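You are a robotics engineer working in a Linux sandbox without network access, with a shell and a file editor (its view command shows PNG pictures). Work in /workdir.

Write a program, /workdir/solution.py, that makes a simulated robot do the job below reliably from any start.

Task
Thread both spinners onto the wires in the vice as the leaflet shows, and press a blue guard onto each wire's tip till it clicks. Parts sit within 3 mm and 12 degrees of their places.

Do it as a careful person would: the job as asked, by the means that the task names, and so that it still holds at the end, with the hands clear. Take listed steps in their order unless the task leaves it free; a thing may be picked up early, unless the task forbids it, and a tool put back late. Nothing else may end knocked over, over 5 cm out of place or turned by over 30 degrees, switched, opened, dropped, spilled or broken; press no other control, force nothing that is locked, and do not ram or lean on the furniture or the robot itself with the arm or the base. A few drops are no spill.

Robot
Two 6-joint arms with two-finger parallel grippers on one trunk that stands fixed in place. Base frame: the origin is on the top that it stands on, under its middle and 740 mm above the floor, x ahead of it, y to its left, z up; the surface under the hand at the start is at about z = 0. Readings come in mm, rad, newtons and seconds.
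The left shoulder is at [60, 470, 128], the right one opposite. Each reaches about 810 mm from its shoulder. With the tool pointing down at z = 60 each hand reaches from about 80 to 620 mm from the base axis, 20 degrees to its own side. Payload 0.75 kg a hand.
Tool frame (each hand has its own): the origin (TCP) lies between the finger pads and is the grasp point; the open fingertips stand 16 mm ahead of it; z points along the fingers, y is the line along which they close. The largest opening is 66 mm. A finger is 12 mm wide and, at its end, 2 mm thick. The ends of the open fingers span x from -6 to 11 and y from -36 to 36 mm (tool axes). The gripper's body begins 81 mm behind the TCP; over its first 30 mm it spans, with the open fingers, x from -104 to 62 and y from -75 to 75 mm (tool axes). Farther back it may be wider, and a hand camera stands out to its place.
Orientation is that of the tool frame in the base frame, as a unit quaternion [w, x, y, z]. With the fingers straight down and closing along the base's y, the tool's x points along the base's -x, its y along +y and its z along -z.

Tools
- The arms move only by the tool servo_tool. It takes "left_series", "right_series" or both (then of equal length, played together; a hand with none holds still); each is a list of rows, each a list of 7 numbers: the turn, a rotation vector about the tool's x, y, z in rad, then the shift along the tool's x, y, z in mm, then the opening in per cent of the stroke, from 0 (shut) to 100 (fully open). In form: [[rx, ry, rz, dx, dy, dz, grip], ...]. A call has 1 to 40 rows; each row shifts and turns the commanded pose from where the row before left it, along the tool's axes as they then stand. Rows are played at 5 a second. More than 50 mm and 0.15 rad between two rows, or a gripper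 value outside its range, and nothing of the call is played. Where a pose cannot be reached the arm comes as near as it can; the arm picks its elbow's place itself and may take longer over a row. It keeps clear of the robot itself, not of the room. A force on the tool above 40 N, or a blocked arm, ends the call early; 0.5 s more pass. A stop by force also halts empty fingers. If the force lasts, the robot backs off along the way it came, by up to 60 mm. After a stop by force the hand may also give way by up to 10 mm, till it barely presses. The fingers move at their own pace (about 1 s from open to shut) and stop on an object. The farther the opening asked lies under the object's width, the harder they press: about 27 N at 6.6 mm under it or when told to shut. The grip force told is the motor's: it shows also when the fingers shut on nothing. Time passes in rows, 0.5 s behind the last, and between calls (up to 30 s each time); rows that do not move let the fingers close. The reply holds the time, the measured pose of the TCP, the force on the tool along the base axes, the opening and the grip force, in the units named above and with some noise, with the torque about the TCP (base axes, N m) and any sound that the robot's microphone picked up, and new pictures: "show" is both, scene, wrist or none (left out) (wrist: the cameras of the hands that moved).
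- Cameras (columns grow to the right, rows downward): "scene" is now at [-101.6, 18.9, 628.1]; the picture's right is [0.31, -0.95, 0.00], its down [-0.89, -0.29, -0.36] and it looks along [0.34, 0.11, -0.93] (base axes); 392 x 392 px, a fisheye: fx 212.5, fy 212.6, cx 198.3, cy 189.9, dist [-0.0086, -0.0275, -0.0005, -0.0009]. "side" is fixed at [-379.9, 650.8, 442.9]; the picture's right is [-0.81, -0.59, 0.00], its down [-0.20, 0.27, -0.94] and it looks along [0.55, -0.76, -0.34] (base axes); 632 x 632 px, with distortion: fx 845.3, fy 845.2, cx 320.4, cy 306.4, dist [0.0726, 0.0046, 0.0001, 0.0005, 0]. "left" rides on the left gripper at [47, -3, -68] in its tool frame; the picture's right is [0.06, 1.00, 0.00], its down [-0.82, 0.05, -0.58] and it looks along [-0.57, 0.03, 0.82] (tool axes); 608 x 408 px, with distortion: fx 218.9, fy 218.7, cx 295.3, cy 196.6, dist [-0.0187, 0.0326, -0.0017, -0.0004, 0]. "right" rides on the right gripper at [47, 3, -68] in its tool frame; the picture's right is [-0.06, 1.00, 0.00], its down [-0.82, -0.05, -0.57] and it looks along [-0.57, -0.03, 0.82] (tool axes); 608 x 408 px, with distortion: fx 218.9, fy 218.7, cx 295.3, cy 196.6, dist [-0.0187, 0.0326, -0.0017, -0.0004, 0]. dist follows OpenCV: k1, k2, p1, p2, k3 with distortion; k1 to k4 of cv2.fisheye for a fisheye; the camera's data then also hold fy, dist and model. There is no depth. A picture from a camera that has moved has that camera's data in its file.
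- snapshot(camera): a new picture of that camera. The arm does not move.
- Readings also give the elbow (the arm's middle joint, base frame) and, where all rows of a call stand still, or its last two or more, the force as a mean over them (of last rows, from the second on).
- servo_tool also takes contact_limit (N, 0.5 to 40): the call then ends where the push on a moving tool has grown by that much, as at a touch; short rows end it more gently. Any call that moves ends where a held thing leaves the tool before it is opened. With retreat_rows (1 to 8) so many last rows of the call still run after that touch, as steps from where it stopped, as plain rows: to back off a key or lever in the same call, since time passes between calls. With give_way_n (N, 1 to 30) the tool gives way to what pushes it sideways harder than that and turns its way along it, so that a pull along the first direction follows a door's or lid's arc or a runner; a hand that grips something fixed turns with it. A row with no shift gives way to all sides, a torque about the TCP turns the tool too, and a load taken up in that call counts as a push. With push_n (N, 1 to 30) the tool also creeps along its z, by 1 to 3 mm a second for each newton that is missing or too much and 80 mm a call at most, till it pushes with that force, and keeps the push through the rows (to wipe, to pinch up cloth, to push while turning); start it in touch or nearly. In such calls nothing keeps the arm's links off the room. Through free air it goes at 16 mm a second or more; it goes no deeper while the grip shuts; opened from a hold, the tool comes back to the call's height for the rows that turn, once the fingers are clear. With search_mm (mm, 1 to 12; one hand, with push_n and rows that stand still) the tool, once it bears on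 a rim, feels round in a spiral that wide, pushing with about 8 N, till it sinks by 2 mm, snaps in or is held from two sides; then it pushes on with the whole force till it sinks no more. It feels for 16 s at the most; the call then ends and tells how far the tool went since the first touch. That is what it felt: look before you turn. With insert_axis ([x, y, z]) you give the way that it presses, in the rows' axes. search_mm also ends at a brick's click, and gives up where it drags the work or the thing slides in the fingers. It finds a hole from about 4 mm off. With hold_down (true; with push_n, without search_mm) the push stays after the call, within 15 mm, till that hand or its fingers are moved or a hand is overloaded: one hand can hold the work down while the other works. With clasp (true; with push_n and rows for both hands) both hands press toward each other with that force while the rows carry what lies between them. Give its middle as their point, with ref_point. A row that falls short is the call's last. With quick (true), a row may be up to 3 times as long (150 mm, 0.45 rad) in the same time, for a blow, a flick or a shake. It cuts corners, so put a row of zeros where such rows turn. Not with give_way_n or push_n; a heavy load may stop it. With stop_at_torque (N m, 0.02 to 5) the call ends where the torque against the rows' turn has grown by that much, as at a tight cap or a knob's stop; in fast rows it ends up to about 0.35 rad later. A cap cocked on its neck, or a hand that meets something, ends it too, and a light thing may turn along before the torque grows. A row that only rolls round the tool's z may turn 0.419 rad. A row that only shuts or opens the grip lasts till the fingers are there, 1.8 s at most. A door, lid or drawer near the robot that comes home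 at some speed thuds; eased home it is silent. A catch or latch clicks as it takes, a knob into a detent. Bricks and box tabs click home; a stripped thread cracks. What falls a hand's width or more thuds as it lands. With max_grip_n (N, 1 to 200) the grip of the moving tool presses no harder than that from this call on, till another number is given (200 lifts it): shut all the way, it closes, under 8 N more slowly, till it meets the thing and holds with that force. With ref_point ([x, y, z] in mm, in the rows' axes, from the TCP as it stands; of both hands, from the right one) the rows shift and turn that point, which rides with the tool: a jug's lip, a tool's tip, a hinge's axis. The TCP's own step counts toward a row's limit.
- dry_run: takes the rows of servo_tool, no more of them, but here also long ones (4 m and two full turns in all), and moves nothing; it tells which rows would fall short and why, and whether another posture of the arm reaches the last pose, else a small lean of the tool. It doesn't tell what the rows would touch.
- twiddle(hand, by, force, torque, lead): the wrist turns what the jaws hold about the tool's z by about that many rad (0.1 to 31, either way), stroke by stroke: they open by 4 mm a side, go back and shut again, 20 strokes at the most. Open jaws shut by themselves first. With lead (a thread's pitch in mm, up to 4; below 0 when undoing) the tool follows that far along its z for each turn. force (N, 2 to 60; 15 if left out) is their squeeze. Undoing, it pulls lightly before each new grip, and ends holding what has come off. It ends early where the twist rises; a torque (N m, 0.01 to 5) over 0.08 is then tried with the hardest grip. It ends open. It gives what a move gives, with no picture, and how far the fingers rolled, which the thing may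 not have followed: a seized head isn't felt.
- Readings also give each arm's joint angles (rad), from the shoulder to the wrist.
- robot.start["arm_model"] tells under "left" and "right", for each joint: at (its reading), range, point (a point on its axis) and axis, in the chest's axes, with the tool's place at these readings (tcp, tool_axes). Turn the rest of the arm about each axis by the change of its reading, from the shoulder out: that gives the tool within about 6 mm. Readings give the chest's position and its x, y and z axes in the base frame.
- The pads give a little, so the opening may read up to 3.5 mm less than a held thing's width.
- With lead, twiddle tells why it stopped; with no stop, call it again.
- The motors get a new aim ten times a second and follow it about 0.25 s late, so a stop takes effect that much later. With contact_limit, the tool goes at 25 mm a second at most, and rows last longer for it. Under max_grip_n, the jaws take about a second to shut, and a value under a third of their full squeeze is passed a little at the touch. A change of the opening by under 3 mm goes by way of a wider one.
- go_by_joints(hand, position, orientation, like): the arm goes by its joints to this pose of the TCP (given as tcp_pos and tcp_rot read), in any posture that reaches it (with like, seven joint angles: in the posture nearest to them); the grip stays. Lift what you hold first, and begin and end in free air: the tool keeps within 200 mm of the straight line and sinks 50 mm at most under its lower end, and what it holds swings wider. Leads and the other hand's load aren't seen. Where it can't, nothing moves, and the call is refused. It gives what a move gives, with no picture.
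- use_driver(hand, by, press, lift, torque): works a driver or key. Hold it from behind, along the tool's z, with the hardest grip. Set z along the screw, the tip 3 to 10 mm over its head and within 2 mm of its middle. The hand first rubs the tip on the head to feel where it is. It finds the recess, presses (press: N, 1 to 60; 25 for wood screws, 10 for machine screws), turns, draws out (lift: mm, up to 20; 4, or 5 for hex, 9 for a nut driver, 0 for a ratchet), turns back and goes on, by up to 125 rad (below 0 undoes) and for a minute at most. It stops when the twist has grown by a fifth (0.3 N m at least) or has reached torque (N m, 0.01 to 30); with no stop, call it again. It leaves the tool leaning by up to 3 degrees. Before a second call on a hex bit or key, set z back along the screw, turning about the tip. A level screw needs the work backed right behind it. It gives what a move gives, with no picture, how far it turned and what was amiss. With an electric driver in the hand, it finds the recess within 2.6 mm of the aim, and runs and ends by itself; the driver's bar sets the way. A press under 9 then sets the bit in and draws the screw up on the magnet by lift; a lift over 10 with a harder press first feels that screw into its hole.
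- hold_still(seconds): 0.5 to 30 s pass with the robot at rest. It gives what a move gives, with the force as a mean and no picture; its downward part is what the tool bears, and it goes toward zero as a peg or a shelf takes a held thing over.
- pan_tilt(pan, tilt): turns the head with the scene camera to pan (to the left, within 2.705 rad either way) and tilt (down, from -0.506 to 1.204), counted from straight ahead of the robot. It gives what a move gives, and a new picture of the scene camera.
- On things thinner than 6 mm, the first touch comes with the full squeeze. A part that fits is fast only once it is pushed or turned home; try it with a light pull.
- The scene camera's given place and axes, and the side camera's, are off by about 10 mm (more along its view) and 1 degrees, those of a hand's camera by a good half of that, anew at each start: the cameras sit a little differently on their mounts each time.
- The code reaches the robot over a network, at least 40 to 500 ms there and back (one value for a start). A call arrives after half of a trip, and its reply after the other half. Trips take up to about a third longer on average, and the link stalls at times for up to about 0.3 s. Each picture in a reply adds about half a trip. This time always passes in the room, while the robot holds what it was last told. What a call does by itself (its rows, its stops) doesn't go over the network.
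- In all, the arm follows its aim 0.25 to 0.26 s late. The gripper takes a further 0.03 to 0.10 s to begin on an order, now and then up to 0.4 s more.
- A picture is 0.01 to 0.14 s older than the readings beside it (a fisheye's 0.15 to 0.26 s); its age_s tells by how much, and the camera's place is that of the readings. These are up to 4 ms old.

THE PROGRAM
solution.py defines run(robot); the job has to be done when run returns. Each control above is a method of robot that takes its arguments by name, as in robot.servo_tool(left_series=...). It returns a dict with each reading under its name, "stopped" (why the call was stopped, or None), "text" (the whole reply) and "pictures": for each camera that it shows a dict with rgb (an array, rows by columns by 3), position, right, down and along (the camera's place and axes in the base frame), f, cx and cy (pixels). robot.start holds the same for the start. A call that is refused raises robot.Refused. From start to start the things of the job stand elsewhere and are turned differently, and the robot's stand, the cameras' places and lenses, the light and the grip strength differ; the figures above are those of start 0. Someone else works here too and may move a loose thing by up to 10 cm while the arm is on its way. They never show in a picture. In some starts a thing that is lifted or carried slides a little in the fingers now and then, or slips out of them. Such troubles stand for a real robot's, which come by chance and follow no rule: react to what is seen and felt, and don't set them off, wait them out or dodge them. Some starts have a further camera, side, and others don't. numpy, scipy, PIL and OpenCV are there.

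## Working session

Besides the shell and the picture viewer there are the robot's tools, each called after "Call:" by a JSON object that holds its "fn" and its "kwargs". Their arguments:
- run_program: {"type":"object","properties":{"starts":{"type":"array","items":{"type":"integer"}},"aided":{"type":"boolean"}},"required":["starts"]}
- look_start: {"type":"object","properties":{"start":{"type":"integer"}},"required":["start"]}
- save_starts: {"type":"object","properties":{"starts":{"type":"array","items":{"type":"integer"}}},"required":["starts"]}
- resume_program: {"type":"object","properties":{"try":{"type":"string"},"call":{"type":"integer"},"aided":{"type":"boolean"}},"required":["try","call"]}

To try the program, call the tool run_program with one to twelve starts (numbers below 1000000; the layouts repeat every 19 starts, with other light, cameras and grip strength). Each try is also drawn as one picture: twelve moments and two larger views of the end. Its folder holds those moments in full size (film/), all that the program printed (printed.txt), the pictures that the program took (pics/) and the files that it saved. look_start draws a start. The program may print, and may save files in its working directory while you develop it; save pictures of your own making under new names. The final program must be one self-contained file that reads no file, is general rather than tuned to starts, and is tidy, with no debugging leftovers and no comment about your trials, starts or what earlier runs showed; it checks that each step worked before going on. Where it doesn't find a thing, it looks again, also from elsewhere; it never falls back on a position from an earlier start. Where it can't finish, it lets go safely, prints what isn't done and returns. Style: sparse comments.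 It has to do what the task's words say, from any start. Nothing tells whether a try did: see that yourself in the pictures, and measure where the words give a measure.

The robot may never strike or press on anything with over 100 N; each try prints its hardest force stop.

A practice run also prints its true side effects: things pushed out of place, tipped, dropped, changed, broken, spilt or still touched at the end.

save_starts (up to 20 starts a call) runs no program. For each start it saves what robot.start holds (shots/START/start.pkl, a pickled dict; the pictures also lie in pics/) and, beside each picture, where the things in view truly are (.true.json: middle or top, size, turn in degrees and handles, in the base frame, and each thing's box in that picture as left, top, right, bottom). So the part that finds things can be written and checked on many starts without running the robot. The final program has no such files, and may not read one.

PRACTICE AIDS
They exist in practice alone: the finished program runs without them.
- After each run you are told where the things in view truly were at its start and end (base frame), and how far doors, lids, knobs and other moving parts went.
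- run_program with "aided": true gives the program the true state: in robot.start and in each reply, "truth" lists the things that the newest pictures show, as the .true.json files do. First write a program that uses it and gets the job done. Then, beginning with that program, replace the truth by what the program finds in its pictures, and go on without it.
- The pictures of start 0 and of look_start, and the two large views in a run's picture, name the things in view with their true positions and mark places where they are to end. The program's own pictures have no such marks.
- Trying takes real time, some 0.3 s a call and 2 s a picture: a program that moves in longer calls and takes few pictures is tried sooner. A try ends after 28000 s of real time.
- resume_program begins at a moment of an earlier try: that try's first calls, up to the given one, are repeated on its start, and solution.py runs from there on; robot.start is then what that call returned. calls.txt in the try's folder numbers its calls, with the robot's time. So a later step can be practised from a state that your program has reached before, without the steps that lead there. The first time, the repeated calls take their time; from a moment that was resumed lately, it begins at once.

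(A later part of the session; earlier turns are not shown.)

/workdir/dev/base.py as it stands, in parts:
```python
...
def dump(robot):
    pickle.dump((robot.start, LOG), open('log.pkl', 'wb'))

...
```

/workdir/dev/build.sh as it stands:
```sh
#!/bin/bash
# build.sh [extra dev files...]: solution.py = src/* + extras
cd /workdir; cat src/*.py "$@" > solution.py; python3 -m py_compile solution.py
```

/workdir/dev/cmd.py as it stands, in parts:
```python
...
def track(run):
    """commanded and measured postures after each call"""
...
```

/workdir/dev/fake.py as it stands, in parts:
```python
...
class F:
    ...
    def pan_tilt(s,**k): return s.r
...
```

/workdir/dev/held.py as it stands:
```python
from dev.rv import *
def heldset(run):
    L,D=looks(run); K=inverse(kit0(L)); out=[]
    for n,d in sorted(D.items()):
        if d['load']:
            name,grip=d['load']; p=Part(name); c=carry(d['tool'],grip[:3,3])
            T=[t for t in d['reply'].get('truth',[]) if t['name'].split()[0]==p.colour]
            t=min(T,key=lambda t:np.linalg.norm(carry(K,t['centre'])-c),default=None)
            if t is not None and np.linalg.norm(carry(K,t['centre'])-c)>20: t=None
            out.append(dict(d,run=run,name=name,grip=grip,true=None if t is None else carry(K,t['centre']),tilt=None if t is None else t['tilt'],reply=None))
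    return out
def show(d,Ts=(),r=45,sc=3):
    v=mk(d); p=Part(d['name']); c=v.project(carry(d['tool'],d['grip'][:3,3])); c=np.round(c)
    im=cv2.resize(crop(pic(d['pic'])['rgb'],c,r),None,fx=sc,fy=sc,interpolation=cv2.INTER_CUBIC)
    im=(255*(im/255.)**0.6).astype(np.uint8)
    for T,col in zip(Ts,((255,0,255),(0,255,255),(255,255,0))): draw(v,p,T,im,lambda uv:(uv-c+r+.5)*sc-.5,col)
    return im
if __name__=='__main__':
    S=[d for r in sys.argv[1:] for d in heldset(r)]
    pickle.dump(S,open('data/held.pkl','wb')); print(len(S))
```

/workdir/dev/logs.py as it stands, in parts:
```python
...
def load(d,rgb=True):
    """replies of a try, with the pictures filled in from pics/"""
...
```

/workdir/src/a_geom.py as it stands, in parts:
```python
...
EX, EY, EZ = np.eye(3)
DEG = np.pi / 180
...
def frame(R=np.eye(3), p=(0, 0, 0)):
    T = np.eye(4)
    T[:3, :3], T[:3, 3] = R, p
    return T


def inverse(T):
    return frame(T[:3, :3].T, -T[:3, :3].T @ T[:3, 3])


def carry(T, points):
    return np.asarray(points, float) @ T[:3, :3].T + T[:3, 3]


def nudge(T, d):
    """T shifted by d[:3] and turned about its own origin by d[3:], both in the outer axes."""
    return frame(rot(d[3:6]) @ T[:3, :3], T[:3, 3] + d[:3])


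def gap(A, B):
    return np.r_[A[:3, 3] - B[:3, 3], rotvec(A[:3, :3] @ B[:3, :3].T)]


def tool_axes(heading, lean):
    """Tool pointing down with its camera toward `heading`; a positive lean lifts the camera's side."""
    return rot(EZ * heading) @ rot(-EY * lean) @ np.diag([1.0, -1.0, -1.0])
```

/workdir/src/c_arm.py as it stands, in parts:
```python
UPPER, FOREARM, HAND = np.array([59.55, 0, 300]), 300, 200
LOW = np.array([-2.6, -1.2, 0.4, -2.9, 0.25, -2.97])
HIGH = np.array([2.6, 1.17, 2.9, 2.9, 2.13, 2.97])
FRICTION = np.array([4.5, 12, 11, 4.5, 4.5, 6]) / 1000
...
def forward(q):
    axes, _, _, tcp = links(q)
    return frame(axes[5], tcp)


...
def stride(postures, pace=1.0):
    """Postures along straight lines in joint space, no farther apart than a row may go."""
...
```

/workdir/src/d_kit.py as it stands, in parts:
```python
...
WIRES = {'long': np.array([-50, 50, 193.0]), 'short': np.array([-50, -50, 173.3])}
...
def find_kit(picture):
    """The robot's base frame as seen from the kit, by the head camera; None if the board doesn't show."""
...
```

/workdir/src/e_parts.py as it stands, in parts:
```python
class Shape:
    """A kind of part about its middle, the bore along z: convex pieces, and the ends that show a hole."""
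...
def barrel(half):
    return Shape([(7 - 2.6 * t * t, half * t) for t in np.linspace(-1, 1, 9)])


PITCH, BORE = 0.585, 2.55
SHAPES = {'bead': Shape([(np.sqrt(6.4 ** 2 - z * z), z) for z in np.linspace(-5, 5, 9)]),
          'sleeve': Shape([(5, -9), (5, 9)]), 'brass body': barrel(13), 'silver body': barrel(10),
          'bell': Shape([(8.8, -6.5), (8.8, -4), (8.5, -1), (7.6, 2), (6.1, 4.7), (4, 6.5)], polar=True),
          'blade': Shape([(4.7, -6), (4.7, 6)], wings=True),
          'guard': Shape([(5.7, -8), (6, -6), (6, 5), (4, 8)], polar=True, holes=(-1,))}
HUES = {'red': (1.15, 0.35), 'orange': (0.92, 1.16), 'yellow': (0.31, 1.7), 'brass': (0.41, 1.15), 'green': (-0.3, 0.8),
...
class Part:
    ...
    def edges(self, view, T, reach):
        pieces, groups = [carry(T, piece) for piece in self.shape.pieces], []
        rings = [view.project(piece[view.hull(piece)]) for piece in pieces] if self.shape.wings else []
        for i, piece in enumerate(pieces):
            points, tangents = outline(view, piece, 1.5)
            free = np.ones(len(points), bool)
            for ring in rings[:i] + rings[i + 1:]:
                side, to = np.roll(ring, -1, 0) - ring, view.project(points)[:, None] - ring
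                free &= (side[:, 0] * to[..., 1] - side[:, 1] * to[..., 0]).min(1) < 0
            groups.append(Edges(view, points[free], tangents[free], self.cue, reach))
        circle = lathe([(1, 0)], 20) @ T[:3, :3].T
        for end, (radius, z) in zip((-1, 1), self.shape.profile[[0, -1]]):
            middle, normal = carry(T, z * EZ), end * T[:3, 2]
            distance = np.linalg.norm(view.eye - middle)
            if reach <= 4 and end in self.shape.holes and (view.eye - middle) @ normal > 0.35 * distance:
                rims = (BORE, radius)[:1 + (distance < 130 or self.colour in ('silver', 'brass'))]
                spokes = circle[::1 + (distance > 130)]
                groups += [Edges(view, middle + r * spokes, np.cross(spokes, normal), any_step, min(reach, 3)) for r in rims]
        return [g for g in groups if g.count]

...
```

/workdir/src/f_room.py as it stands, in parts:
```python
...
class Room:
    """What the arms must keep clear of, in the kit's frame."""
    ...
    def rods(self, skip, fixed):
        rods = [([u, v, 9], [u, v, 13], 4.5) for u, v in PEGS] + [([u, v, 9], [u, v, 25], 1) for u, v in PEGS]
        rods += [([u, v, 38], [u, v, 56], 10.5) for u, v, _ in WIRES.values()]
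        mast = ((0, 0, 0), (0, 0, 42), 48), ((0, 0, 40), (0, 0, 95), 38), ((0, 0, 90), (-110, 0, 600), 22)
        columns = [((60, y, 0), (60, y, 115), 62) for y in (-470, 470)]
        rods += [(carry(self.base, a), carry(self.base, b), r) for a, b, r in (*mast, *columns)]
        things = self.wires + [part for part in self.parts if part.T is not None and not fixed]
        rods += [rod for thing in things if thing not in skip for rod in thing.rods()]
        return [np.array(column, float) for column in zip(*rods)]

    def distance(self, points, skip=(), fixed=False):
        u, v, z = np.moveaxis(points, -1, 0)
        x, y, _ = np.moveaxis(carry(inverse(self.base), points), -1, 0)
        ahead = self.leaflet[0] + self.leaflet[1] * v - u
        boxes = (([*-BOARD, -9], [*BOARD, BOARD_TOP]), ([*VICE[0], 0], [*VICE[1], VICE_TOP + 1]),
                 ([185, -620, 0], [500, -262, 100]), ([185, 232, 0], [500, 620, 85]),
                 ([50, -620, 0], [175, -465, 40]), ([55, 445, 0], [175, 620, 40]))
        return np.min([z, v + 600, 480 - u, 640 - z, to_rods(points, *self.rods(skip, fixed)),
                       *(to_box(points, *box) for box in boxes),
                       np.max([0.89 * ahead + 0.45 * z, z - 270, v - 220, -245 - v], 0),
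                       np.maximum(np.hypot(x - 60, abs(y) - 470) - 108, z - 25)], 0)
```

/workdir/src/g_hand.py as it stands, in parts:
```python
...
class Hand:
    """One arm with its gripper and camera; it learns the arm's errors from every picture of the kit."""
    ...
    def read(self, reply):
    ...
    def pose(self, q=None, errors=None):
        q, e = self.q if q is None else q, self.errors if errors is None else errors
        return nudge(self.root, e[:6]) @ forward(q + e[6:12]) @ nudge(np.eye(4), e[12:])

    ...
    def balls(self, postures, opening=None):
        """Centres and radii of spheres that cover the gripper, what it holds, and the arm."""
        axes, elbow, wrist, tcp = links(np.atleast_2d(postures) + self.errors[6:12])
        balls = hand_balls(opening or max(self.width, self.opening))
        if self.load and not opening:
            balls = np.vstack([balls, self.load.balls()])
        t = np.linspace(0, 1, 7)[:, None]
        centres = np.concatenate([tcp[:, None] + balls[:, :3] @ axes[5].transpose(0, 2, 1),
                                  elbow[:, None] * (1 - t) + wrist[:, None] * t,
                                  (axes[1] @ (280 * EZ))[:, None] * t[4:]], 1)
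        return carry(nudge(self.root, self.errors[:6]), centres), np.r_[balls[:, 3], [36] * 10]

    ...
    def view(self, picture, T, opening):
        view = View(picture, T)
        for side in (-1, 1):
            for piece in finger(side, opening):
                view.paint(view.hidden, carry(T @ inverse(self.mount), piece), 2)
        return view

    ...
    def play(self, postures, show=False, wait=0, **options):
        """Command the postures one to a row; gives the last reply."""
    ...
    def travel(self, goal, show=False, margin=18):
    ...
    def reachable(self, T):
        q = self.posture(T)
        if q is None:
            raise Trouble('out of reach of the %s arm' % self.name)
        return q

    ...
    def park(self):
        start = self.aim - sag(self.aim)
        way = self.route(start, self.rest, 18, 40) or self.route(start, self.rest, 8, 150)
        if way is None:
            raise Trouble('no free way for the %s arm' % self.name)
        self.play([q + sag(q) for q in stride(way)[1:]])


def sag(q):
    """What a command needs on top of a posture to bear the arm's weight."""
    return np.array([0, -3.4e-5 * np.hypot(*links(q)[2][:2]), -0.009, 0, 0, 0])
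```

```bash
cd /workdir && cat > dev/tmp.py <<'EOF'
from dev.cmd import *
np.set_printoptions(precision=1)
for run in ('013_start1','013_start2','013_start3','013_start5'):
    T=track(run); E=[]; still=[]
    groups=[];cur=[]
    for a,d in zip(T,T[1:]):
        p=d['path']
        if len(p)==7 and np.abs(p[-1]-p[0]).max()<0.03 and a['hand']==d['hand']: cur.append(d)
        elif len(p)==2 and np.abs(p[-1]-p[0]).max()<1e-6 and a['hand']==d['hand']: still.append(gap(forward(d['q']),forward(a['q']))*[1,1,1,200,200,200])
        elif cur: groups.append(cur); cur=[]
    R=[]
    for g in groups:
        if len(g)>=4:
            e=np.array([gap(forward(d['path'][-1]),forward(d['q']))*[1,1,1,200,200,200] for d in g]); e-=e.mean(0); R.append(e)
    A=np.vstack(R); lag1=np.vstack([e[1:]*e[:-1] for e in R]).mean(0)/A.var(0)
    print(run,len(A),'sd',np.round(A.std(0),2).tolist(),'lag1',np.round(lag1,2).tolist(),'still rms',np.round(np.sqrt((np.array(still)**2).mean(0)),2).tolist())
    if run[-1]=='5':
        for g in groups:
            if len(g)>=4: print(g[0]['n'],g[0]['hand'],len(g),np.array([gap(forward(d['path'][-1]),forward(d['q']))*[1,1,1,200,200,200] for d in g]).std(0))
        g=[g for g in groups if 190<g[0]['n']<200][0]
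        for d in g: print(d['n'],d['t'],(forward(d['path'][-1])-forward(g[0]['path'][-1]))[:3,3],(forward(d['q'])-forward(g[0]['q']))[:3,3])
EOF
python3 -m dev.tmp
```

```text
013_start1 11 sd [0.57, 0.46, 0.96, 0.75, 0.4, 0.42] lag1 [-0.24, 0.11, 0.37, -0.24, -0.45, 0.42] still rms [0.39, 0.49, 0.3, 0.42, 0.33, 0.29]
013_start2 15 sd [0.44, 0.31, 0.4, 0.38, 0.24, 0.25] lag1 [-0.42, 0.09, -0.56, -0.29, -0.46, 0.5] still rms [0.27, 0.31, 0.26, 0.27, 0.25, 0.26]
013_start3 93 sd [0.98, 0.9, 0.89, 0.36, 0.32, 0.4] lag1 [0.13, 0.14, 0.23, -0.11, -0.25, 0.04] still rms [0.35, 0.47, 0.34, 0.42, 0.35, 0.27]
013_start5 131 sd [0.82, 0.84, 1.1, 0.42, 0.45, 0.33] lag1 [-0.21, -0.09, -0.07, -0.28, -0.17, 0.03] still rms [0.42, 0.44, 0.45, 0.36, 0.3, 0.24]
49 right 7 [0.5 0.6 1.  0.5 0.5 0.2]
75 right 6 [0.7 0.9 0.8 0.4 0.5 0.4]
83 right 6 [1.  0.8 1.6 0.3 0.6 0.4]
91 right 4 [0.8 0.7 0.4 0.2 0.4 0.3]
114 left 9 [0.7 0.8 1.  0.2 0.5 0.3]
134 right 5 [1.4 0.7 2.  0.7 0.4 0.2]
169 right 4 [1.1 0.5 0.4 0.5 0.2 0.5]
191 right 19 [1.  1.3 1.  0.4 0.5 0.4]
232 left 4 [0.7 0.8 0.5 0.2 0.3 0.2]
238 left 7 [0.6 0.9 0.3 0.3 0.5 0.1]
256 right 6 [1.2 1.1 2.2 0.9 0.5 0.4]
292 right 6 [0.3 0.2 0.5 0.2 0.4 0.1]
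307 right 6 [0.8 0.9 0.9 0.2 0.2 0.4]
321 right 6 [0.7 0.6 1.  0.3 0.5 0.5]
347 left 4 [0.2 0.5 0.6 0.2 0.5 0.2]
373 right 4 [1.1 0.2 1.2 0.4 0.6 0.2]
400 right 6 [0.4 0.9 0.7 0.4 0.3 0.2]
425 left 6 [1.  0.4 0.3 0.5 0.4 0.4]
451 left 6 [0.5 0.4 0.9 0.2 0.3 0.2]
466 left 5 [0.6 0.9 1.9 0.5 0.3 0.4]
513 left 5 [0.3 0.8 1.3 0.4 0.3 0.4]
191 496.8 [0. 0. 0.] [0. 0. 0.]
192 498.9 [-0.4  0.7  0.8] [-0.6  2.5  2.1]
193 500.9 [-0.5  0.3  0.8] [-1.5  0.3  3.5]
194 502.9 [-0.3  0.8  0.1] [-2.3 -1.   0.6]
195 505.0 [0.2 1.9 0.6] [-1.7  0.6  2.5]
196 507.0 [0.5 2.3 0.3] [-1.6  5.3  3.3]
198 510.4 [1.1 1.3 1.6] [1.1 2.  3.5]
199 512.4 [0.4 1.4 1.6] [-1.5  0.5  1.9]
200 514.4 [0.8 2.  2.3] [1.8 2.5 3.9]
201 516.4 [-0.2  1.8  2.2] [-1.2  2.9  6. ]
202 518.5 [0.  1.6 1.2] [0.8 2.4 3.4]
203 520.4 [-0.6  1.5  1.3] [-1.8  1.7  3.2]
204 522.5 [-0.1  1.6  1.5] [-0.6  0.7  3.3]
206 525.8 [-0.   2.   1.3] [-1.6  2.3  2.1]
207 527.8 [0.4 1.9 1.8] [0.7 3.1 3.4]
208 529.9 [-0.1  1.5  1.8] [0.7 0.7 2.6]
209 531.9 [-0.6  2.   2.1] [-1.2  4.9  2.4]
210 533.9 [-0.4  0.8  2.5] [-0.1  0.5  3.8]
211 535.9 [-0.6  1.4  2.3] [-0.2  2.4  4.6]
```

```bash
cd /workdir && cat > dev/x4.py <<'EOF'


def run(robot):
    import pickle
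    base = find_kit(robot.pan_tilt(pan=0, tilt=1.15)['pictures']['scene'])
    room = Room(base, [])
    hands = [Hand(robot, n, room) for n in ('right', 'left')]
    hands[0].other, hands[1].other = hands[::-1]
    for h in hands: h.park()
    out = {}
    for h, wire, heading in ((hands[0], 'short', -90), (hands[1], 'long', 90)):
        target = frame(tool_axes(heading * DEG, 0.28), WIRES[wire] + 45 * EZ)
        goal = h.reachable(target)
        h.opening = 0
        h.travel(goal)
        way = goal - h.reachable(frame(p=16 * EZ) @ target)
        sense = np.where(way < 0, -1, 1)
        drag = sense * FRICTION
        end = goal + sag(goal) + drag
        top = end - sense * np.maximum(way * sense, 0.012) - 2 * drag
        mid = goal + sag(goal)
        at = lambda *ts: [top + t * (end - top) for t in ts]
        variants = {
            'A': at(0.5, 0, 0, 0.5, 1, 1),
            'B4': at(0.5, 0, 0, 0.25, 0.5, 0.75, 1, 1),
            'C10': at(0.5, 0, 0, *np.linspace(0.1, 1, 10), 1),
            'Ddec': at(0.5, 0, 0, 0.45, 0.72, 0.87, 0.95, 1, 1),
            'Ewait': at(0.5, 0, 0, 0.5, 1, 1, 1, 1, 1, 1),
            'Fdither': [mid + (-1) ** k * a * drag for k, a in enumerate((4, 3.4, 2.8, 2.3, 1.9, 1.6, 1.3, 1, 0.7, 0))],
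            'Gsmall': [mid - 2.5 * drag, mid - 2.5 * drag, end, end],
            'H1': at(0.5, 0, 0, 1, 1),
            'Istill': [end, end],
        }
        for name, path in variants.items():
            res = []
            for _ in range(11):
                h.play(path)
                res.append(np.r_[gap(h.pose(), target), h.q - goal])
            out[h.name, name] = np.array(res)
        h.park()
    pickle.dump(out, open('rep.pkl', 'wb'))


def note(*a): pass
def keep(**k): pass
EOF
dev/build.sh dev/x4.py
```

```text
(no output)
```

Call:
{"fn": "run_program", "kwargs": {"starts": [5,3]}}

```text
start 5: the program crashed; ended at 247 s after 106 calls; force stops 0; side effects: none; picture: runs/015_start5/film.png
truly, at the start (base frame, mm): red sleeve middle [388.0, -174.0, 9.0], turned 121.0 degrees; black bead middle [293.0, 149.0, 22.0], turned -90.0 degrees; brass spinner body middle [187.0, -296.0, 22.0], turned -20.0 degrees; yellow bead middle [345.0, 89.0, 22.0], turned -90.0 degrees; brass bell weight middle [325.0, -267.0, 16.0], turned 151.0 degrees; red bead middle [241.0, 149.0, 22.0], turned -90.0 degrees; silver twin blade middle [256.0, -232.0, 15.0], turned 103.0 degrees; red bead middle [345.0, 209.0, 22.0], turned -90.0 degrees; green sleeve middle [215.0, -311.0, 18.0], turned 14.0 degrees; white bead middle [293.0, 89.0, 22.0], turned -90.0 degrees; silver spinner body middle [448.0, -259.0, 10.0], turned -136.0 degrees; orange bead middle [345.0, 149.0, 22.0], turned -90.0 degrees; yellow bead middle [241.0, 89.0, 22.0], turned -90.0 degrees; brass twin blade middle [429.0, -190.0, 6.0], turned -56.0 degrees; black bead middle [293.0, 209.0, 22.0], turned -90.0 degrees; blue tip guard middle [422.0, 88.0, 8.0], turned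 -126.0 degrees
truly, at the end (base frame, mm): red sleeve middle [388.0, -174.0, 9.0], turned 121.0 degrees; black bead middle [293.0, 149.0, 22.0], turned -90.0 degrees; brass spinner body middle [187.0, -296.0, 22.0], turned -20.0 degrees; yellow bead middle [345.0, 89.0, 22.0], turned -90.0 degrees; brass bell weight middle [325.0, -267.0, 16.0], turned 151.0 degrees; red bead middle [241.0, 149.0, 22.0], turned -90.0 degrees; silver twin blade middle [256.0, -232.0, 15.0], turned 103.0 degrees; red bead middle [345.0, 209.0, 22.0], turned -90.0 degrees; green sleeve middle [215.0, -311.0, 18.0], turned 14.0 degrees; white bead middle [293.0, 89.0, 22.0], turned -90.0 degrees; silver spinner body middle [448.0, -259.0, 10.0], turned -136.0 degrees; orange bead middle [345.0, 149.0, 22.0], turned -90.0 degrees; yellow bead middle [241.0, 89.0, 22.0], turned -90.0 degrees; brass twin blade middle [429.0, -190.0, 6.0], turned -56.0 degrees; black bead middle [293.0, 209.0, 22.0], turned -90.0 degrees; blue tip guard middle [422.0, 88.0, 8.0], turned -126.0 degrees
Traceback (most recent call last):
  File "solution.py", line 1410, in run
    goal = h.reachable(target)
  File "solution.py", line 779, in reachable
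    raise Trouble('out of reach of the %s arm' % self.name)
<run_path>.Trouble: out of reach of the left arm

start 3: the program crashed; ended at 221 s after 106 calls; force stops 0; side effects: none; picture: runs/015_start3/film.png
truly, at the start (base frame, mm): red sleeve middle [139.0, 59.0, 18.0], turned -51.0 degrees; black bead middle [243.0, 149.0, 22.0], turned -90.0 degrees; brass spinner body middle [162.0, 120.0, 22.0], turned -87.0 degrees; yellow bead middle [295.0, 89.0, 22.0], turned -90.0 degrees; brass bell weight middle [73.0, -68.0, 7.0], turned 166.0 degrees; red bead middle [191.0, 149.0, 22.0], turned -90.0 degrees; silver twin blade middle [143.0, -296.0, 15.0], turned 107.0 degrees; red bead middle [295.0, 209.0, 22.0], turned -90.0 degrees; green sleeve middle [225.0, -47.0, 18.0], turned -166.0 degrees; white bead middle [243.0, 89.0, 22.0], turned -90.0 degrees; silver spinner body middle [310.0, -94.0, 19.0], turned -75.0 degrees; orange bead middle [295.0, 149.0, 22.0], turned -90.0 degrees; yellow bead middle [191.0, 89.0, 22.0], turned -90.0 degrees; brass twin blade middle [377.0, -219.0, 6.0], turned -39.0 degrees; black bead middle [243.0, 209.0, 22.0], turned -90.0 degrees; blue tip guard middle [340.0, -49.0, 8.0], turned 159.0 degrees
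truly, at the end (base frame, mm): red sleeve middle [139.0, 59.0, 18.0], turned -51.0 degrees; black bead middle [243.0, 149.0, 22.0], turned -90.0 degrees; brass spinner body middle [162.0, 120.0, 22.0], turned -87.0 degrees; yellow bead middle [295.0, 89.0, 22.0], turned -90.0 degrees; brass bell weight middle [73.0, -68.0, 7.0], turned 166.0 degrees; red bead middle [191.0, 149.0, 22.0], turned -90.0 degrees; silver twin blade middle [143.0, -296.0, 15.0], turned 107.0 degrees; red bead middle [295.0, 209.0, 22.0], turned -90.0 degrees; green sleeve middle [225.0, -47.0, 18.0], turned -166.0 degrees; white bead middle [243.0, 89.0, 22.0], turned -90.0 degrees; silver spinner body middle [310.0, -94.0, 19.0], turned -75.0 degrees; orange bead middle [295.0, 149.0, 22.0], turned -90.0 degrees; yellow bead middle [191.0, 89.0, 22.0], turned -90.0 degrees; brass twin blade middle [377.0, -219.0, 6.0], turned -39.0 degrees; black bead middle [243.0, 209.0, 22.0], turned -90.0 degrees; blue tip guard middle [340.0, -49.0, 8.0], turned 159.0 degrees
Traceback (most recent call last):
  File "solution.py", line 1410, in run
    goal = h.reachable(target)
  File "solution.py", line 779, in reachable
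    raise Trouble('out of reach of the %s arm' % self.name)
<run_path>.Trouble: out of reach of the left arm
```

```bash
cd /workdir && python3 - <<'EOF'
import pickle,numpy as np
np.set_printoptions(precision=2,suppress=True,linewidth=170)
for s in (5,3):
    for k,v in pickle.load(open('runs/015_start%d/rep.pkl'%s,'rb')).items():
        v=v[1:]; print(s,k,'mean',v[:,:3].mean(0),'sd',v[:,:3].std(0),'rot',200*v[:,3:6].std(0),'q',(1e3*v[:,6:].std(0)).round(1))
EOF
```

```text
Traceback (most recent call last):
  File "<stdin>", line 4, in <module>
FileNotFoundError: [Errno 2] No such file or directory: 'runs/015_start5/rep.pkl'
```

```bash
cd /workdir && python3 - <<'EOF'
s=open('dev/x4.py').read()
s=s.replace("target = frame(tool_axes(heading * DEG, 0.28), WIRES[wire] + 45 * EZ)","target = frame(tool_axes(heading * DEG, 0.28), WIRES[wire] + [0, 45 * np.sign(heading), 10])")
s=s.replace("        h.park()\n    pickle.dump(out, open('rep.pkl', 'wb'))","        pickle.dump(out, open('rep.pkl', 'wb'))\n        h.park()")
s=s.replace("(hands[1], 'long', 90)","(hands[1], 'long', 100)")
open('dev/x4.py','w').write(s)
EOF
dev/build.sh dev/x4.py
```

```text
(no output)
```

Call:
{"fn": "run_program", "kwargs": {"starts": [5,3], "aided": true}}

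```text
start 5: the program crashed; ended at 162 s after 62 calls; force stops 0; side effects: none; picture: runs/016_start5/film.png
truly, at the start (base frame, mm): red sleeve middle [388.0, -174.0, 9.0], turned 121.0 degrees; black bead middle [293.0, 149.0, 22.0], turned -90.0 degrees; brass spinner body middle [187.0, -296.0, 22.0], turned -20.0 degrees; yellow bead middle [345.0, 89.0, 22.0], turned -90.0 degrees; brass bell weight middle [325.0, -267.0, 16.0], turned 151.0 degrees; red bead middle [241.0, 149.0, 22.0], turned -90.0 degrees; silver twin blade middle [256.0, -232.0, 15.0], turned 103.0 degrees; red bead middle [345.0, 209.0, 22.0], turned -90.0 degrees; green sleeve middle [215.0, -311.0, 18.0], turned 14.0 degrees; white bead middle [293.0, 89.0, 22.0], turned -90.0 degrees; silver spinner body middle [448.0, -259.0, 10.0], turned -136.0 degrees; orange bead middle [345.0, 149.0, 22.0], turned -90.0 degrees; yellow bead middle [241.0, 89.0, 22.0], turned -90.0 degrees; brass twin blade middle [429.0, -190.0, 6.0], turned -56.0 degrees; black bead middle [293.0, 209.0, 22.0], turned -90.0 degrees; blue tip guard middle [422.0, 88.0, 8.0], turned -126.0 degrees
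truly, at the end (base frame, mm): red sleeve middle [388.0, -174.0, 9.0], turned 121.0 degrees; black bead middle [293.0, 149.0, 22.0], turned -90.0 degrees; brass spinner body middle [187.0, -296.0, 22.0], turned -20.0 degrees; yellow bead middle [345.0, 89.0, 22.0], turned -90.0 degrees; brass bell weight middle [325.0, -267.0, 16.0], turned 151.0 degrees; red bead middle [241.0, 149.0, 22.0], turned -90.0 degrees; silver twin blade middle [256.0, -232.0, 15.0], turned 103.0 degrees; red bead middle [345.0, 209.0, 22.0], turned -90.0 degrees; green sleeve middle [215.0, -311.0, 18.0], turned 14.0 degrees; white bead middle [293.0, 89.0, 22.0], turned -90.0 degrees; silver spinner body middle [448.0, -259.0, 10.0], turned -136.0 degrees; orange bead middle [345.0, 149.0, 22.0], turned -90.0 degrees; yellow bead middle [241.0, 89.0, 22.0], turned -90.0 degrees; brass twin blade middle [429.0, -190.0, 6.0], turned -56.0 degrees; black bead middle [293.0, 209.0, 22.0], turned -90.0 degrees; blue tip guard middle [422.0, 88.0, 8.0], turned -126.0 degrees
Traceback (most recent call last):
  File "solution.py", line 1434, in run
    h.play(path)
    ~~~~~~^^^^^^
  File "solution.py", line 719, in play
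    reply = self.robot.servo_tool(**{self.name + '_series': rows[:40]}, **last, **options)
Refused: row 2 steps farther than a row can; nothing moved

start 3: the program crashed; ended at 146 s after 62 calls; force stops 0; side effects: none; picture: runs/016_start3/film.png
truly, at the start (base frame, mm): red sleeve middle [139.0, 59.0, 18.0], turned -51.0 degrees; black bead middle [243.0, 149.0, 22.0], turned -90.0 degrees; brass spinner body middle [162.0, 120.0, 22.0], turned -87.0 degrees; yellow bead middle [295.0, 89.0, 22.0], turned -90.0 degrees; brass bell weight middle [73.0, -68.0, 7.0], turned 166.0 degrees; red bead middle [191.0, 149.0, 22.0], turned -90.0 degrees; silver twin blade middle [143.0, -296.0, 15.0], turned 107.0 degrees; red bead middle [295.0, 209.0, 22.0], turned -90.0 degrees; green sleeve middle [225.0, -47.0, 18.0], turned -166.0 degrees; white bead middle [243.0, 89.0, 22.0], turned -90.0 degrees; silver spinner body middle [310.0, -94.0, 19.0], turned -75.0 degrees; orange bead middle [295.0, 149.0, 22.0], turned -90.0 degrees; yellow bead middle [191.0, 89.0, 22.0], turned -90.0 degrees; brass twin blade middle [377.0, -219.0, 6.0], turned -39.0 degrees; black bead middle [243.0, 209.0, 22.0], turned -90.0 degrees; blue tip guard middle [340.0, -49.0, 8.0], turned 159.0 degrees
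truly, at the end (base frame, mm): red sleeve middle [139.0, 59.0, 18.0], turned -51.0 degrees; black bead middle [243.0, 149.0, 22.0], turned -90.0 degrees; brass spinner body middle [162.0, 120.0, 22.0], turned -87.0 degrees; yellow bead middle [295.0, 89.0, 22.0], turned -90.0 degrees; brass bell weight middle [73.0, -68.0, 7.0], turned 166.0 degrees; red bead middle [191.0, 149.0, 22.0], turned -90.0 degrees; silver twin blade middle [143.0, -296.0, 15.0], turned 107.0 degrees; red bead middle [295.0, 209.0, 22.0], turned -90.0 degrees; green sleeve middle [225.0, -47.0, 18.0], turned -166.0 degrees; white bead middle [243.0, 89.0, 22.0], turned -90.0 degrees; silver spinner body middle [310.0, -94.0, 19.0], turned -75.0 degrees; orange bead middle [295.0, 149.0, 22.0], turned -90.0 degrees; yellow bead middle [191.0, 89.0, 22.0], turned -90.0 degrees; brass twin blade middle [377.0, -219.0, 6.0], turned -39.0 degrees; black bead middle [243.0, 209.0, 22.0], turned -90.0 degrees; blue tip guard middle [340.0, -49.0, 8.0], turned 159.0 degrees
Traceback (most recent call last):
  File "solution.py", line 1434, in run
    h.play(path)
    ~~~~~~^^^^^^
  File "solution.py", line 719, in play
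    reply = self.robot.servo_tool(**{self.name + '_series': rows[:40]}, **last, **options)
Refused: row 2 steps farther than a row can; nothing moved
```

```bash
cd /workdir && python3 - <<'EOF'
import pickle,numpy as np
np.set_printoptions(precision=2,suppress=True,linewidth=170)
for s in (5,3):
    for k,v in pickle.load(open('runs/016_start%d/rep.pkl'%s,'rb')).items():
        v=v[1:]; print(s,k,'mean',v[:,:3].mean(0),'sd',v[:,:3].std(0),'rot',200*v[:,3:6].std(0),'q',(1e3*v[:,6:].std(0)).round(1))
EOF
```

```text
Traceback (most recent call last):
  File "<stdin>", line 4, in <module>
FileNotFoundError: [Errno 2] No such file or directory: 'runs/016_start5/rep.pkl'
```

```bash
cd /workdir && python3 - <<'EOF'
s=open('dev/x4.py').read()
s=s.replace("(4, 3.4, 2.8, 2.3, 1.9, 1.6, 1.3, 1, 0.7, 0)","(2, 2, 1.8, 1.6, 1.4, 1.2, 1, 0.8, 0.5, 0)")
s=s.replace("                h.play(path)\n","                h.play(stride([h.aim, *path])[1:])\n")
s=s.replace("            out[h.name, name] = np.array(res)\n","            out[h.name, name] = np.array(res)\n            pickle.dump(out, open('rep.pkl', 'wb'))\n")
open('dev/x4.py','w').write(s)
EOF
dev/build.sh dev/x4.py
```

```text
(no output)
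```

Call:
{"fn": "run_program", "kwargs": {"starts": [5], "aided": true}}

```text
start 5: the program ran to its end; ended at 485 s after 207 calls; force stops 0; side effects: none; picture: runs/017_start5/film.png
truly, at the start (base frame, mm): red sleeve middle [388.0, -174.0, 9.0], turned 121.0 degrees; black bead middle [293.0, 149.0, 22.0], turned -90.0 degrees; brass spinner body middle [187.0, -296.0, 22.0], turned -20.0 degrees; yellow bead middle [345.0, 89.0, 22.0], turned -90.0 degrees; brass bell weight middle [325.0, -267.0, 16.0], turned 151.0 degrees; red bead middle [241.0, 149.0, 22.0], turned -90.0 degrees; silver twin blade middle [256.0, -232.0, 15.0], turned 103.0 degrees; red bead middle [345.0, 209.0, 22.0], turned -90.0 degrees; green sleeve middle [215.0, -311.0, 18.0], turned 14.0 degrees; white bead middle [293.0, 89.0, 22.0], turned -90.0 degrees; silver spinner body middle [448.0, -259.0, 10.0], turned -136.0 degrees; orange bead middle [345.0, 149.0, 22.0], turned -90.0 degrees; yellow bead middle [241.0, 89.0, 22.0], turned -90.0 degrees; brass twin blade middle [429.0, -190.0, 6.0], turned -56.0 degrees; black bead middle [293.0, 209.0, 22.0], turned -90.0 degrees; blue tip guard middle [422.0, 88.0, 8.0], turned -126.0 degrees
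truly, at the end (base frame, mm): red sleeve middle [388.0, -174.0, 9.0], turned 121.0 degrees; black bead middle [293.0, 149.0, 22.0], turned -90.0 degrees; brass spinner body middle [187.0, -296.0, 22.0], turned -20.0 degrees; yellow bead middle [345.0, 89.0, 22.0], turned -90.0 degrees; brass bell weight middle [325.0, -267.0, 16.0], turned 151.0 degrees; red bead middle [241.0, 149.0, 22.0], turned -90.0 degrees; silver twin blade middle [256.0, -232.0, 15.0], turned 103.0 degrees; red bead middle [345.0, 209.0, 22.0], turned -90.0 degrees; green sleeve middle [215.0, -311.0, 18.0], turned 14.0 degrees; white bead middle [293.0, 89.0, 22.0], turned -90.0 degrees; silver spinner body middle [448.0, -259.0, 10.0], turned -136.0 degrees; orange bead middle [345.0, 149.0, 22.0], turned -90.0 degrees; yellow bead middle [241.0, 89.0, 22.0], turned -90.0 degrees; brass twin blade middle [429.0, -190.0, 6.0], turned -56.0 degrees; black bead middle [293.0, 209.0, 22.0], turned -90.0 degrees; blue tip guard middle [422.0, 88.0, 8.0], turned -126.0 degrees
```

```bash
cd /workdir && python3 - <<'EOF'
import pickle,numpy as np
np.set_printoptions(precision=2,suppress=True,linewidth=170)
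for s in (5,):
    for k,v in pickle.load(open('runs/017_start%d/rep.pkl'%s,'rb')).items():
        v=v[1:]; print(s,k,'mean',v[:,:3].mean(0),'sd',v[:,:3].std(0),'rot',200*v[:,3:6].std(0),'q',(1e3*v[:,6:].std(0)).round(1))
EOF
```

```text
5 ('right', 'A') mean [-1.17  1.2  -2.34] sd [1.02 1.13 1.43] rot [0.32 0.49 0.21] q [2.4 3.5 6.8 1.8 5.1 2.3]
5 ('right', 'B4') mean [-0.58  1.62 -4.01] sd [0.52 0.78 0.82] rot [0.19 0.44 0.53] q [1.  3.3 4.2 2.5 2.5 2.8]
5 ('right', 'C10') mean [-0.43  3.26 -3.08] sd [0.55 0.73 1.  ] rot [0.3  0.49 0.38] q [2.6 1.8 3.5 1.8 2.4 2.1]
5 ('right', 'Ddec') mean [-0.78  3.85 -1.76] sd [0.62 0.63 0.51] rot [0.29 0.33 0.38] q [1.2 2.3 2.6 1.4 2.7 2.2]
5 ('right', 'Ewait') mean [-1.7   4.06 -2.05] sd [0.94 0.96 0.75] rot [0.34 0.43 0.34] q [3.3 2.4 3.8 1.8 3.2 3.1]
5 ('right', 'Fdither') mean [ 0.1   3.34 -0.85] sd [0.8  0.7  1.05] rot [0.47 0.35 0.6 ] q [1.8 2.6 4.2 1.2 3.1 3.1]
5 ('right', 'Gsmall') mean [-1.61  5.24 -0.84] sd [1.56 1.07 1.21] rot [0.25 0.35 0.47] q [3.9 3.6 6.8 2.  4.7 2.7]
5 ('right', 'H1') mean [-1.03  4.68 -0.67] sd [1.3  0.71 1.53] rot [0.31 0.19 0.4 ] q [2.9 2.5 4.8 1.8 5.2 3. ]
5 ('right', 'Istill') mean [-1.58  4.55 -1.51] sd [0.26 0.11 0.5 ] rot [0.28 0.16 0.1 ] q [0.6 0.7 1.  0.2 0.2 0.1]
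5 ('left', 'A') mean [ 0.57 -0.51 -3.88] sd [0.49 0.77 0.51] rot [0.41 0.31 0.18] q [1.7 3.7 6.2 1.6 2.9 1.1]
5 ('left', 'B4') mean [ 0.6  -1.25 -3.33] sd [0.8  0.53 0.64] rot [0.45 0.36 0.23] q [1.5 3.8 6.5 2.3 4.4 2.1]
5 ('left', 'C10') mean [ 1.18 -1.21 -3.36] sd [0.51 0.33 0.66] rot [0.29 0.26 0.41] q [1.  2.2 4.4 1.5 2.3 2.6]
5 ('left', 'Ddec') mean [ 1.49 -1.06 -3.64] sd [0.67 0.43 0.34] rot [0.34 0.37 0.51] q [1.8 3.3 6.4 2.2 4.  3.2]
5 ('left', 'Ewait') mean [ 1.37 -0.8  -3.42] sd [0.5  0.84 0.34] rot [0.45 0.31 0.2 ] q [1.2 6.1 9.8 1.4 5.6 0.8]
5 ('left', 'Fdither') mean [ 2.39 -0.46 -0.41] sd [0.61 0.59 1.37] rot [0.7  0.25 0.23] q [1.2 1.1 4.4 0.6 3.8 1.5]
5 ('left', 'Gsmall') mean [ 2.87 -2.2  -3.58] sd [0.7  1.15 1.51] rot [0.48 0.48 0.24] q [ 1.4  6.8 10.8  2.7  4.9  2.4]
5 ('left', 'H1') mean [ 3.85 -1.62 -4.9 ] sd [0.99 0.55 0.68] rot [0.4  0.44 0.48] q [2.1 5.5 9.7 2.2 4.8 3.4]
5 ('left', 'Istill') mean [ 4.83 -2.05 -2.56] sd [0.08 0.18 0.41] rot [0.09 0.05 0.04] q [0.2 1.1 0.5 0.2 0.2 0.2]
```

```bash
cd /workdir && cat > dev/tmp.py <<'EOF'
from dev.cmd import *
np.set_printoptions(precision=1)
for run in ('013_start5','013_start3'):
  T=track(run)
  for hand in ('right','left'):
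    D=[d for d in T if d['hand']==hand]
    E=np.array([gap(forward(d['q']),forward(d['path'][-1]-sag(d['path'][-1])))*[1,1,1,1e3,1e3,1e3] for d in D])
    print(run,hand)
    for i in range(0,len(E)-10,40): print('  ',D[i]['n'],np.median(E[i:i+40],0))
for k,v in pickle.load(open('runs/017_start5/rep.pkl','rb')).items():
    if k[1] in('A','Gsmall','H1'): print(k); print(v[:,:3].T)
EOF
python3 -m dev.tmp
```

```text
013_start5 right
   3 [ 0.8 -0.2 -0.3 -1.9  0.1 -2.8]
   61 [ 0.5 -0.7  4.1 10.1  3.9 -1.3]
   101 [ 0.9  0.   2.9 10.1 -1.7 -0.5]
   170 [ 2.2 -1.6  3.4  8.5 -2.2 -3.4]
   210 [ 0.1 -2.   2.8  6.   2.9 -2.4]
   284 [ 1.3 -1.7  0.3  2.  -1.1 -0.5]
   324 [ 0.3 -1.7  3.8  6.9 -1.3 -1.2]
   387 [ 1.1 -1.9 -1.2 -3.   5.1 -2.2]
013_start5 left
   5 [-0.6 -1.8 -0.7  2.5  1.4  0.2]
   126 [-0.9 -2.5 -2.   6.7 -0.3 -6.2]
   336 [-0.9 -1.8 -1.   1.4  1.4 -5. ]
   431 [-1.4 -3.2 -0.1 -0.6 -0.5 -5.1]
   471 [-1.1 -1.4  1.2 -1.4 -2.1 -4.2]
   511 [-1.  -0.  -0.2  2.  -0.5  4.9]
013_start3 right
   3 [ 1.   1.2  1.9  5.3 -0.5 -1.7]
   87 [ 0.3  1.5  3.9  7.9 -0.7  0.3]
   177 [ 1.   1.4  6.1 12.6 -0.7  1.5]
   282 [ 1.5  2.5  6.1 14.6 -8.   0.1]
   345 [ 1.2  3.2  3.1  4.9 -4.   0.9]
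   385 [  1.9   3.3   7.8  14.8 -10.3  -1.8]
   479 [ 0.3  1.3  2.1  1.5 -2.9  5.3]
013_start3 left
   5 [ 0.2 -2.1 -0.3  1.1 -0.6 -5.7]
   60 [ 0.1 -1.2  0.2  2.4  0.8 -0.2]
   154 [-0.  -1.   0.1  1.2 -0.4 -1. ]
   228 [-0.1 -0.8 -0.5  3.3 -1.2 -2.6]
   301 [-0.5 -0.8 -1.2  3.9  0.2 -6.6]
   406 [-0.2 -0.3 -0.9  5.4  0.6 -9. ]
('right', 'A')
[[ 1.5 -1.2 -0.  -2.7 -0.6  0.1  0.2 -1.2 -2.7 -2.  -1.5]
 [-0.1  0.6 -0.5  0.9  2.5  2.3  1.1  1.8 -0.3  0.5  3. ]
 [-2.1 -2.9 -0.6 -0.9 -1.3 -0.2 -2.5 -4.7 -3.4 -3.7 -3.2]]
('right', 'Gsmall')
[[-3.6 -3.7 -3.  -2.8 -1.8 -2.1 -2.5 -1.7  1.4  0.9 -0.8]
 [ 5.   6.3  4.8  5.   7.9  5.7  4.8  4.   4.4  4.5  5. ]
 [-1.  -3.2 -0.9 -1.  -0.9  0.1 -0.9 -1.8  1.7 -0.4 -1.1]]
('right', 'H1')
[[-0.4 -0.1 -1.8 -2.4 -2.7 -0.1 -0.2  1.2 -3.  -0.3 -1.1]
 [ 6.1  4.   5.3  4.3  5.3  4.9  3.3  5.4  5.5  3.9  4.8]
 [ 0.  -0.9  1.6  0.8 -0.6  1.3 -1.1 -3.4 -1.9 -2.3 -0.1]]
('left', 'A')
[[ 0.5  0.5  0.5  0.5  0.1  0.1  1.   0.7  1.3 -0.2  1.3]
 [-2.   0.4  0.1  0.9 -1.3 -1.5 -0.1 -1.4 -0.9 -0.7 -0.6]
 [-4.2 -3.5 -3.7 -3.7 -4.  -3.7 -3.1 -3.6 -4.4 -5.1 -3.9]]
('left', 'Gsmall')
[[ 2.6  2.2  2.3  3.6  3.8  2.4  2.3  2.3  3.1  2.5  4.1]
 [-1.1 -1.   0.2 -2.2 -3.8 -2.8 -3.2 -2.9 -2.9 -2.1 -1.1]
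 [-2.4 -1.6 -1.7 -3.5 -4.2 -1.5 -3.1 -4.1 -4.9 -5.1 -6. ]]
('left', 'H1')
[[ 2.4  4.8  4.7  2.7  3.   1.7  4.1  4.   4.4  4.1  4.9]
 [-1.  -2.2 -1.9 -0.7 -1.2 -0.8 -1.6 -1.6 -1.7 -2.1 -2.5]
 [-3.9 -5.1 -5.7 -4.9 -3.6 -5.1 -5.5 -5.2 -5.  -5.2 -3.6]]
```

```bash
cd /workdir
python3 - <<'EOF'
import re
def sub(f,a,b,n=1):
    s=open(f).read(); assert s.count(a)>=1,(f,a); open(f,'w').write(s.replace(a,b) if n==0 else s.replace(a,b,n))
sub('src/c_arm.py','LOW = np.array([-2.6, -1.2,','LOW = np.array([-2.6, -0.9,')
sub('src/f_room.py','columns = [((60, y, 0), (60, y, 115), 62) for y in (-470, 470)]','columns = [((60, y, 38), (60, y, 42), 126) for y in (-470, 470)]')
sub('src/f_room.py',"""        x, y, _ = np.moveaxis(carry(inverse(self.base), points), -1, 0)
""","")
sub('src/f_room.py',"""-245 - v], 0),
                       np.maximum(np.hypot(x - 60, abs(y) - 470) - 108, z - 25)], 0)""","""-245 - v], 0)], 0)""")
sub('src/g_hand.py',"""                                  (axes[1] @ (280 * EZ))[:, None] * t[4:]], 1)
        return carry(nudge(self.root, self.errors[:6]), centres), np.r_[balls[:, 3], [36] * 10]""","""                                  np.array([[0, 0, 230], [0, -35, 300], [0, 35, 300]]) @ axes[1].transpose(0, 2, 1)], 1)
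        return carry(nudge(self.root, self.errors[:6]), centres), np.r_[balls[:, 3], [36] * 10]""")
sub('src/e_parts.py',"""PITCH, BORE = 0.585, 2.55""","""PITCH, BORE = 0.585, 2.7""")
sub('src/e_parts.py',"""Shape([(5, -9), (5, 9)])""","""Shape([(4.6, -9), (5, -8.5), (5, 8.5), (4.6, 9)])""")
sub('src/e_parts.py',"""(7 - 2.6 * t * t, half * t)""","""(6.95 - 2.7 * t * t, half * t)""")
sub('src/e_parts.py',"""Shape([(5.7, -8), (6, -6), (6, 5), (4, 8)]""","""Shape([(5.7, -8), (6, 0), (6, 5), (3.8, 8)]""")
sub('src/e_parts.py',"""Shape([(4.7, -6), (4.7, 6)]""","""Shape([(4.65, -6), (4.65, 6)]""")
sub('src/e_parts.py',"""            if reach <= 4 and end in self.shape.holes and (view.eye - middle) @ normal > 0.35 * distance:
                rims = (BORE, radius)[:1 + (distance < 130 or self.colour in ('silver', 'brass'))]
""","""            if reach <= 4 and (view.eye - middle) @ normal > 0.35 * distance:
                rims = [BORE] * (end in self.shape.holes) + [radius] * bool(distance < 130 or self.colour in ('silver', 'brass'))
""")
EOF
cat dev/tp.py dev/tf.py dev/sv.py
```

```text
from dev.sv import *
import dev.h
dev.h.note=lambda *a:None
class R0:
    def __init__(s,L): s.start=L[0]
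def setup(s):
    L=load(runname(s),False); base,lf,found=pickle.load(open('/workdir/data/found%d.pkl'%s,'rb'))
    parts=[Part(n) for step in LEAFLET for n in step]
    for p,(n,T,peg) in zip(parts,found): p.T,p.on_peg=(T,peg) if T is not None else (frame(p=[23,140,22]),True)
    room=Room(base,parts); room.leaflet=lf; hands=[Hand(R0(L),n,room) for n in ('right','left')]; hands[0].other,hands[1].other=hands[::-1]
    for h in hands: h.q=h.aim=h.rest
    return room,hands,parts
def one(s):
    room,hands,parts=setup(s); t0=time.time(); out='%d: '%s
    for i,p in enumerate(parts):
        wire=room.wires[i%2]; h,g=choose(hands,p,wire); c=pick_cost(h,p,g) if h else 0
        if h is None: out+='NONE(%s %s any:%s) '%(p.name,p.T[:3,3].round(),choose(hands,p,None)[0] is not None)
        else:
            w=thread_ways(h,p,g.grip,g.width,wire)[0]
            out+='%s%d/%.0f%s '%(h.name[0],round(np.degrees(np.arctan2(g.choice[1][2,0],-g.choice[1][2,2]))),w[2]-wire.top()-p.shape.half,'' if c<1.5 else '(%s %.1f)'%(p.kind,c))
        p.T=wire.at(wire.top()+p.shape.half); wire.stack.append(p)
    return out+'%.0fs'%(time.time()-t0)
if __name__=='__main__':
    from multiprocessing import Pool
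    for o in Pool(2).imap(one,[int(a) for a in sys.argv[1:]] or SS): print(o)
from dev.sv import *
def tname(t): w=t['name'].split(); return w[0]+' '+{'weight':'bell'}.get(w[-1],w[-1])
def one(s):
    L,V=survey_views(s); tr=all_truth(L); t0=time.time()
    parts=[Part(n) for step in LEAFLET for n in step]; room=Room(inverse(kit0(L)),parts)
    lf=find_leaflet(V); room.leaflet=lf if lf is not None else room.leaflet
    wanted=parts; find_parts(V,room,wanted); out='%d %s %.0fs: '%(s,lf,time.time()-t0)
    for p in wanted:
        if p.T is None: out+='MISSING '+p.name+' '; continue
        c=[t for t in tr if tname(t)==p.name]; t=min(c,key=lambda t:np.linalg.norm(t['p']-p.T[:3,3])); e=np.linalg.norm(t['p']-p.T[:3,3]); tilt=np.degrees(np.arccos(np.clip(p.T[2,2],-1,1)))
        if p.kind=='guard' and e>15 and len(c)==1: out+='[g %s t%d] '%(p.T[:2,3].round(),tilt); continue
        dt=abs(tilt-t['tilt']) if p.shape.polar else min(abs(tilt-t['tilt']),abs(180-tilt-t['tilt']))
        if e>2 or dt>8: out+='%s e%.1f d%d; '%(p.name,e,dt)
        if p.kind=='blade' and tilt>8: out+='<roll %d pitch %d> '%(np.degrees(np.arctan2(p.T[2,1],p.T[2,2])),np.degrees(np.arcsin(p.T[2,0])))
    pickle.dump((room.base,room.leaflet,[(p.name,p.T,p.on_peg) for p in parts]),open('/workdir/data/found%d.pkl'%s,'wb'))
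    return out
if __name__=='__main__':
    from multiprocessing import Pool
    cv2.setNumThreads(1)
    for o in Pool(2).imap(one,[int(a) for a in sys.argv[1:]] or SS): print(o)
from dev.h import *
SS=(0,1,2,3,4,5,6,8,9,12,13,14,16,18)
def runname(s): return ('009' if s in (0,3,4,6) else '010')+'_start%d'%s
def survey_views(s):
    run=runname(s); L=load(run); S=pickle.load(open('/workdir/runs/'+run+'/views.pkl','rb'))
    rs=[r for r in L if r.get('pictures') and r['name']=='servo_tool'][-len(S):]
    out=[]
    for r,(T,tool,_) in zip(rs,S):
        name=list(r['pictures'])[0]
        v=View(first(r),T); v.tool=tool; v.hand=name; v.truth=r.get('truth')
        for side in (-1,1):
            for P in finger(side,r[name+'_width']): v.paint(v.hidden,carry(tool,P),2)
        out.append(v)
    return L,out
def all_truth(L):
    K=inverse(kit0(L)); seen={}
    for r in L:
        for t in r.get('truth') or []:
            if 'centre' not in t: continue
            p=carry(K,t['centre']); key=t['name']
            if key.endswith('bead') or 'guard' in key: key+=str(np.round(p[:2]/30).astype(int))
            seen[key]=dict(t,p=p)
    return list(seen.values())
```

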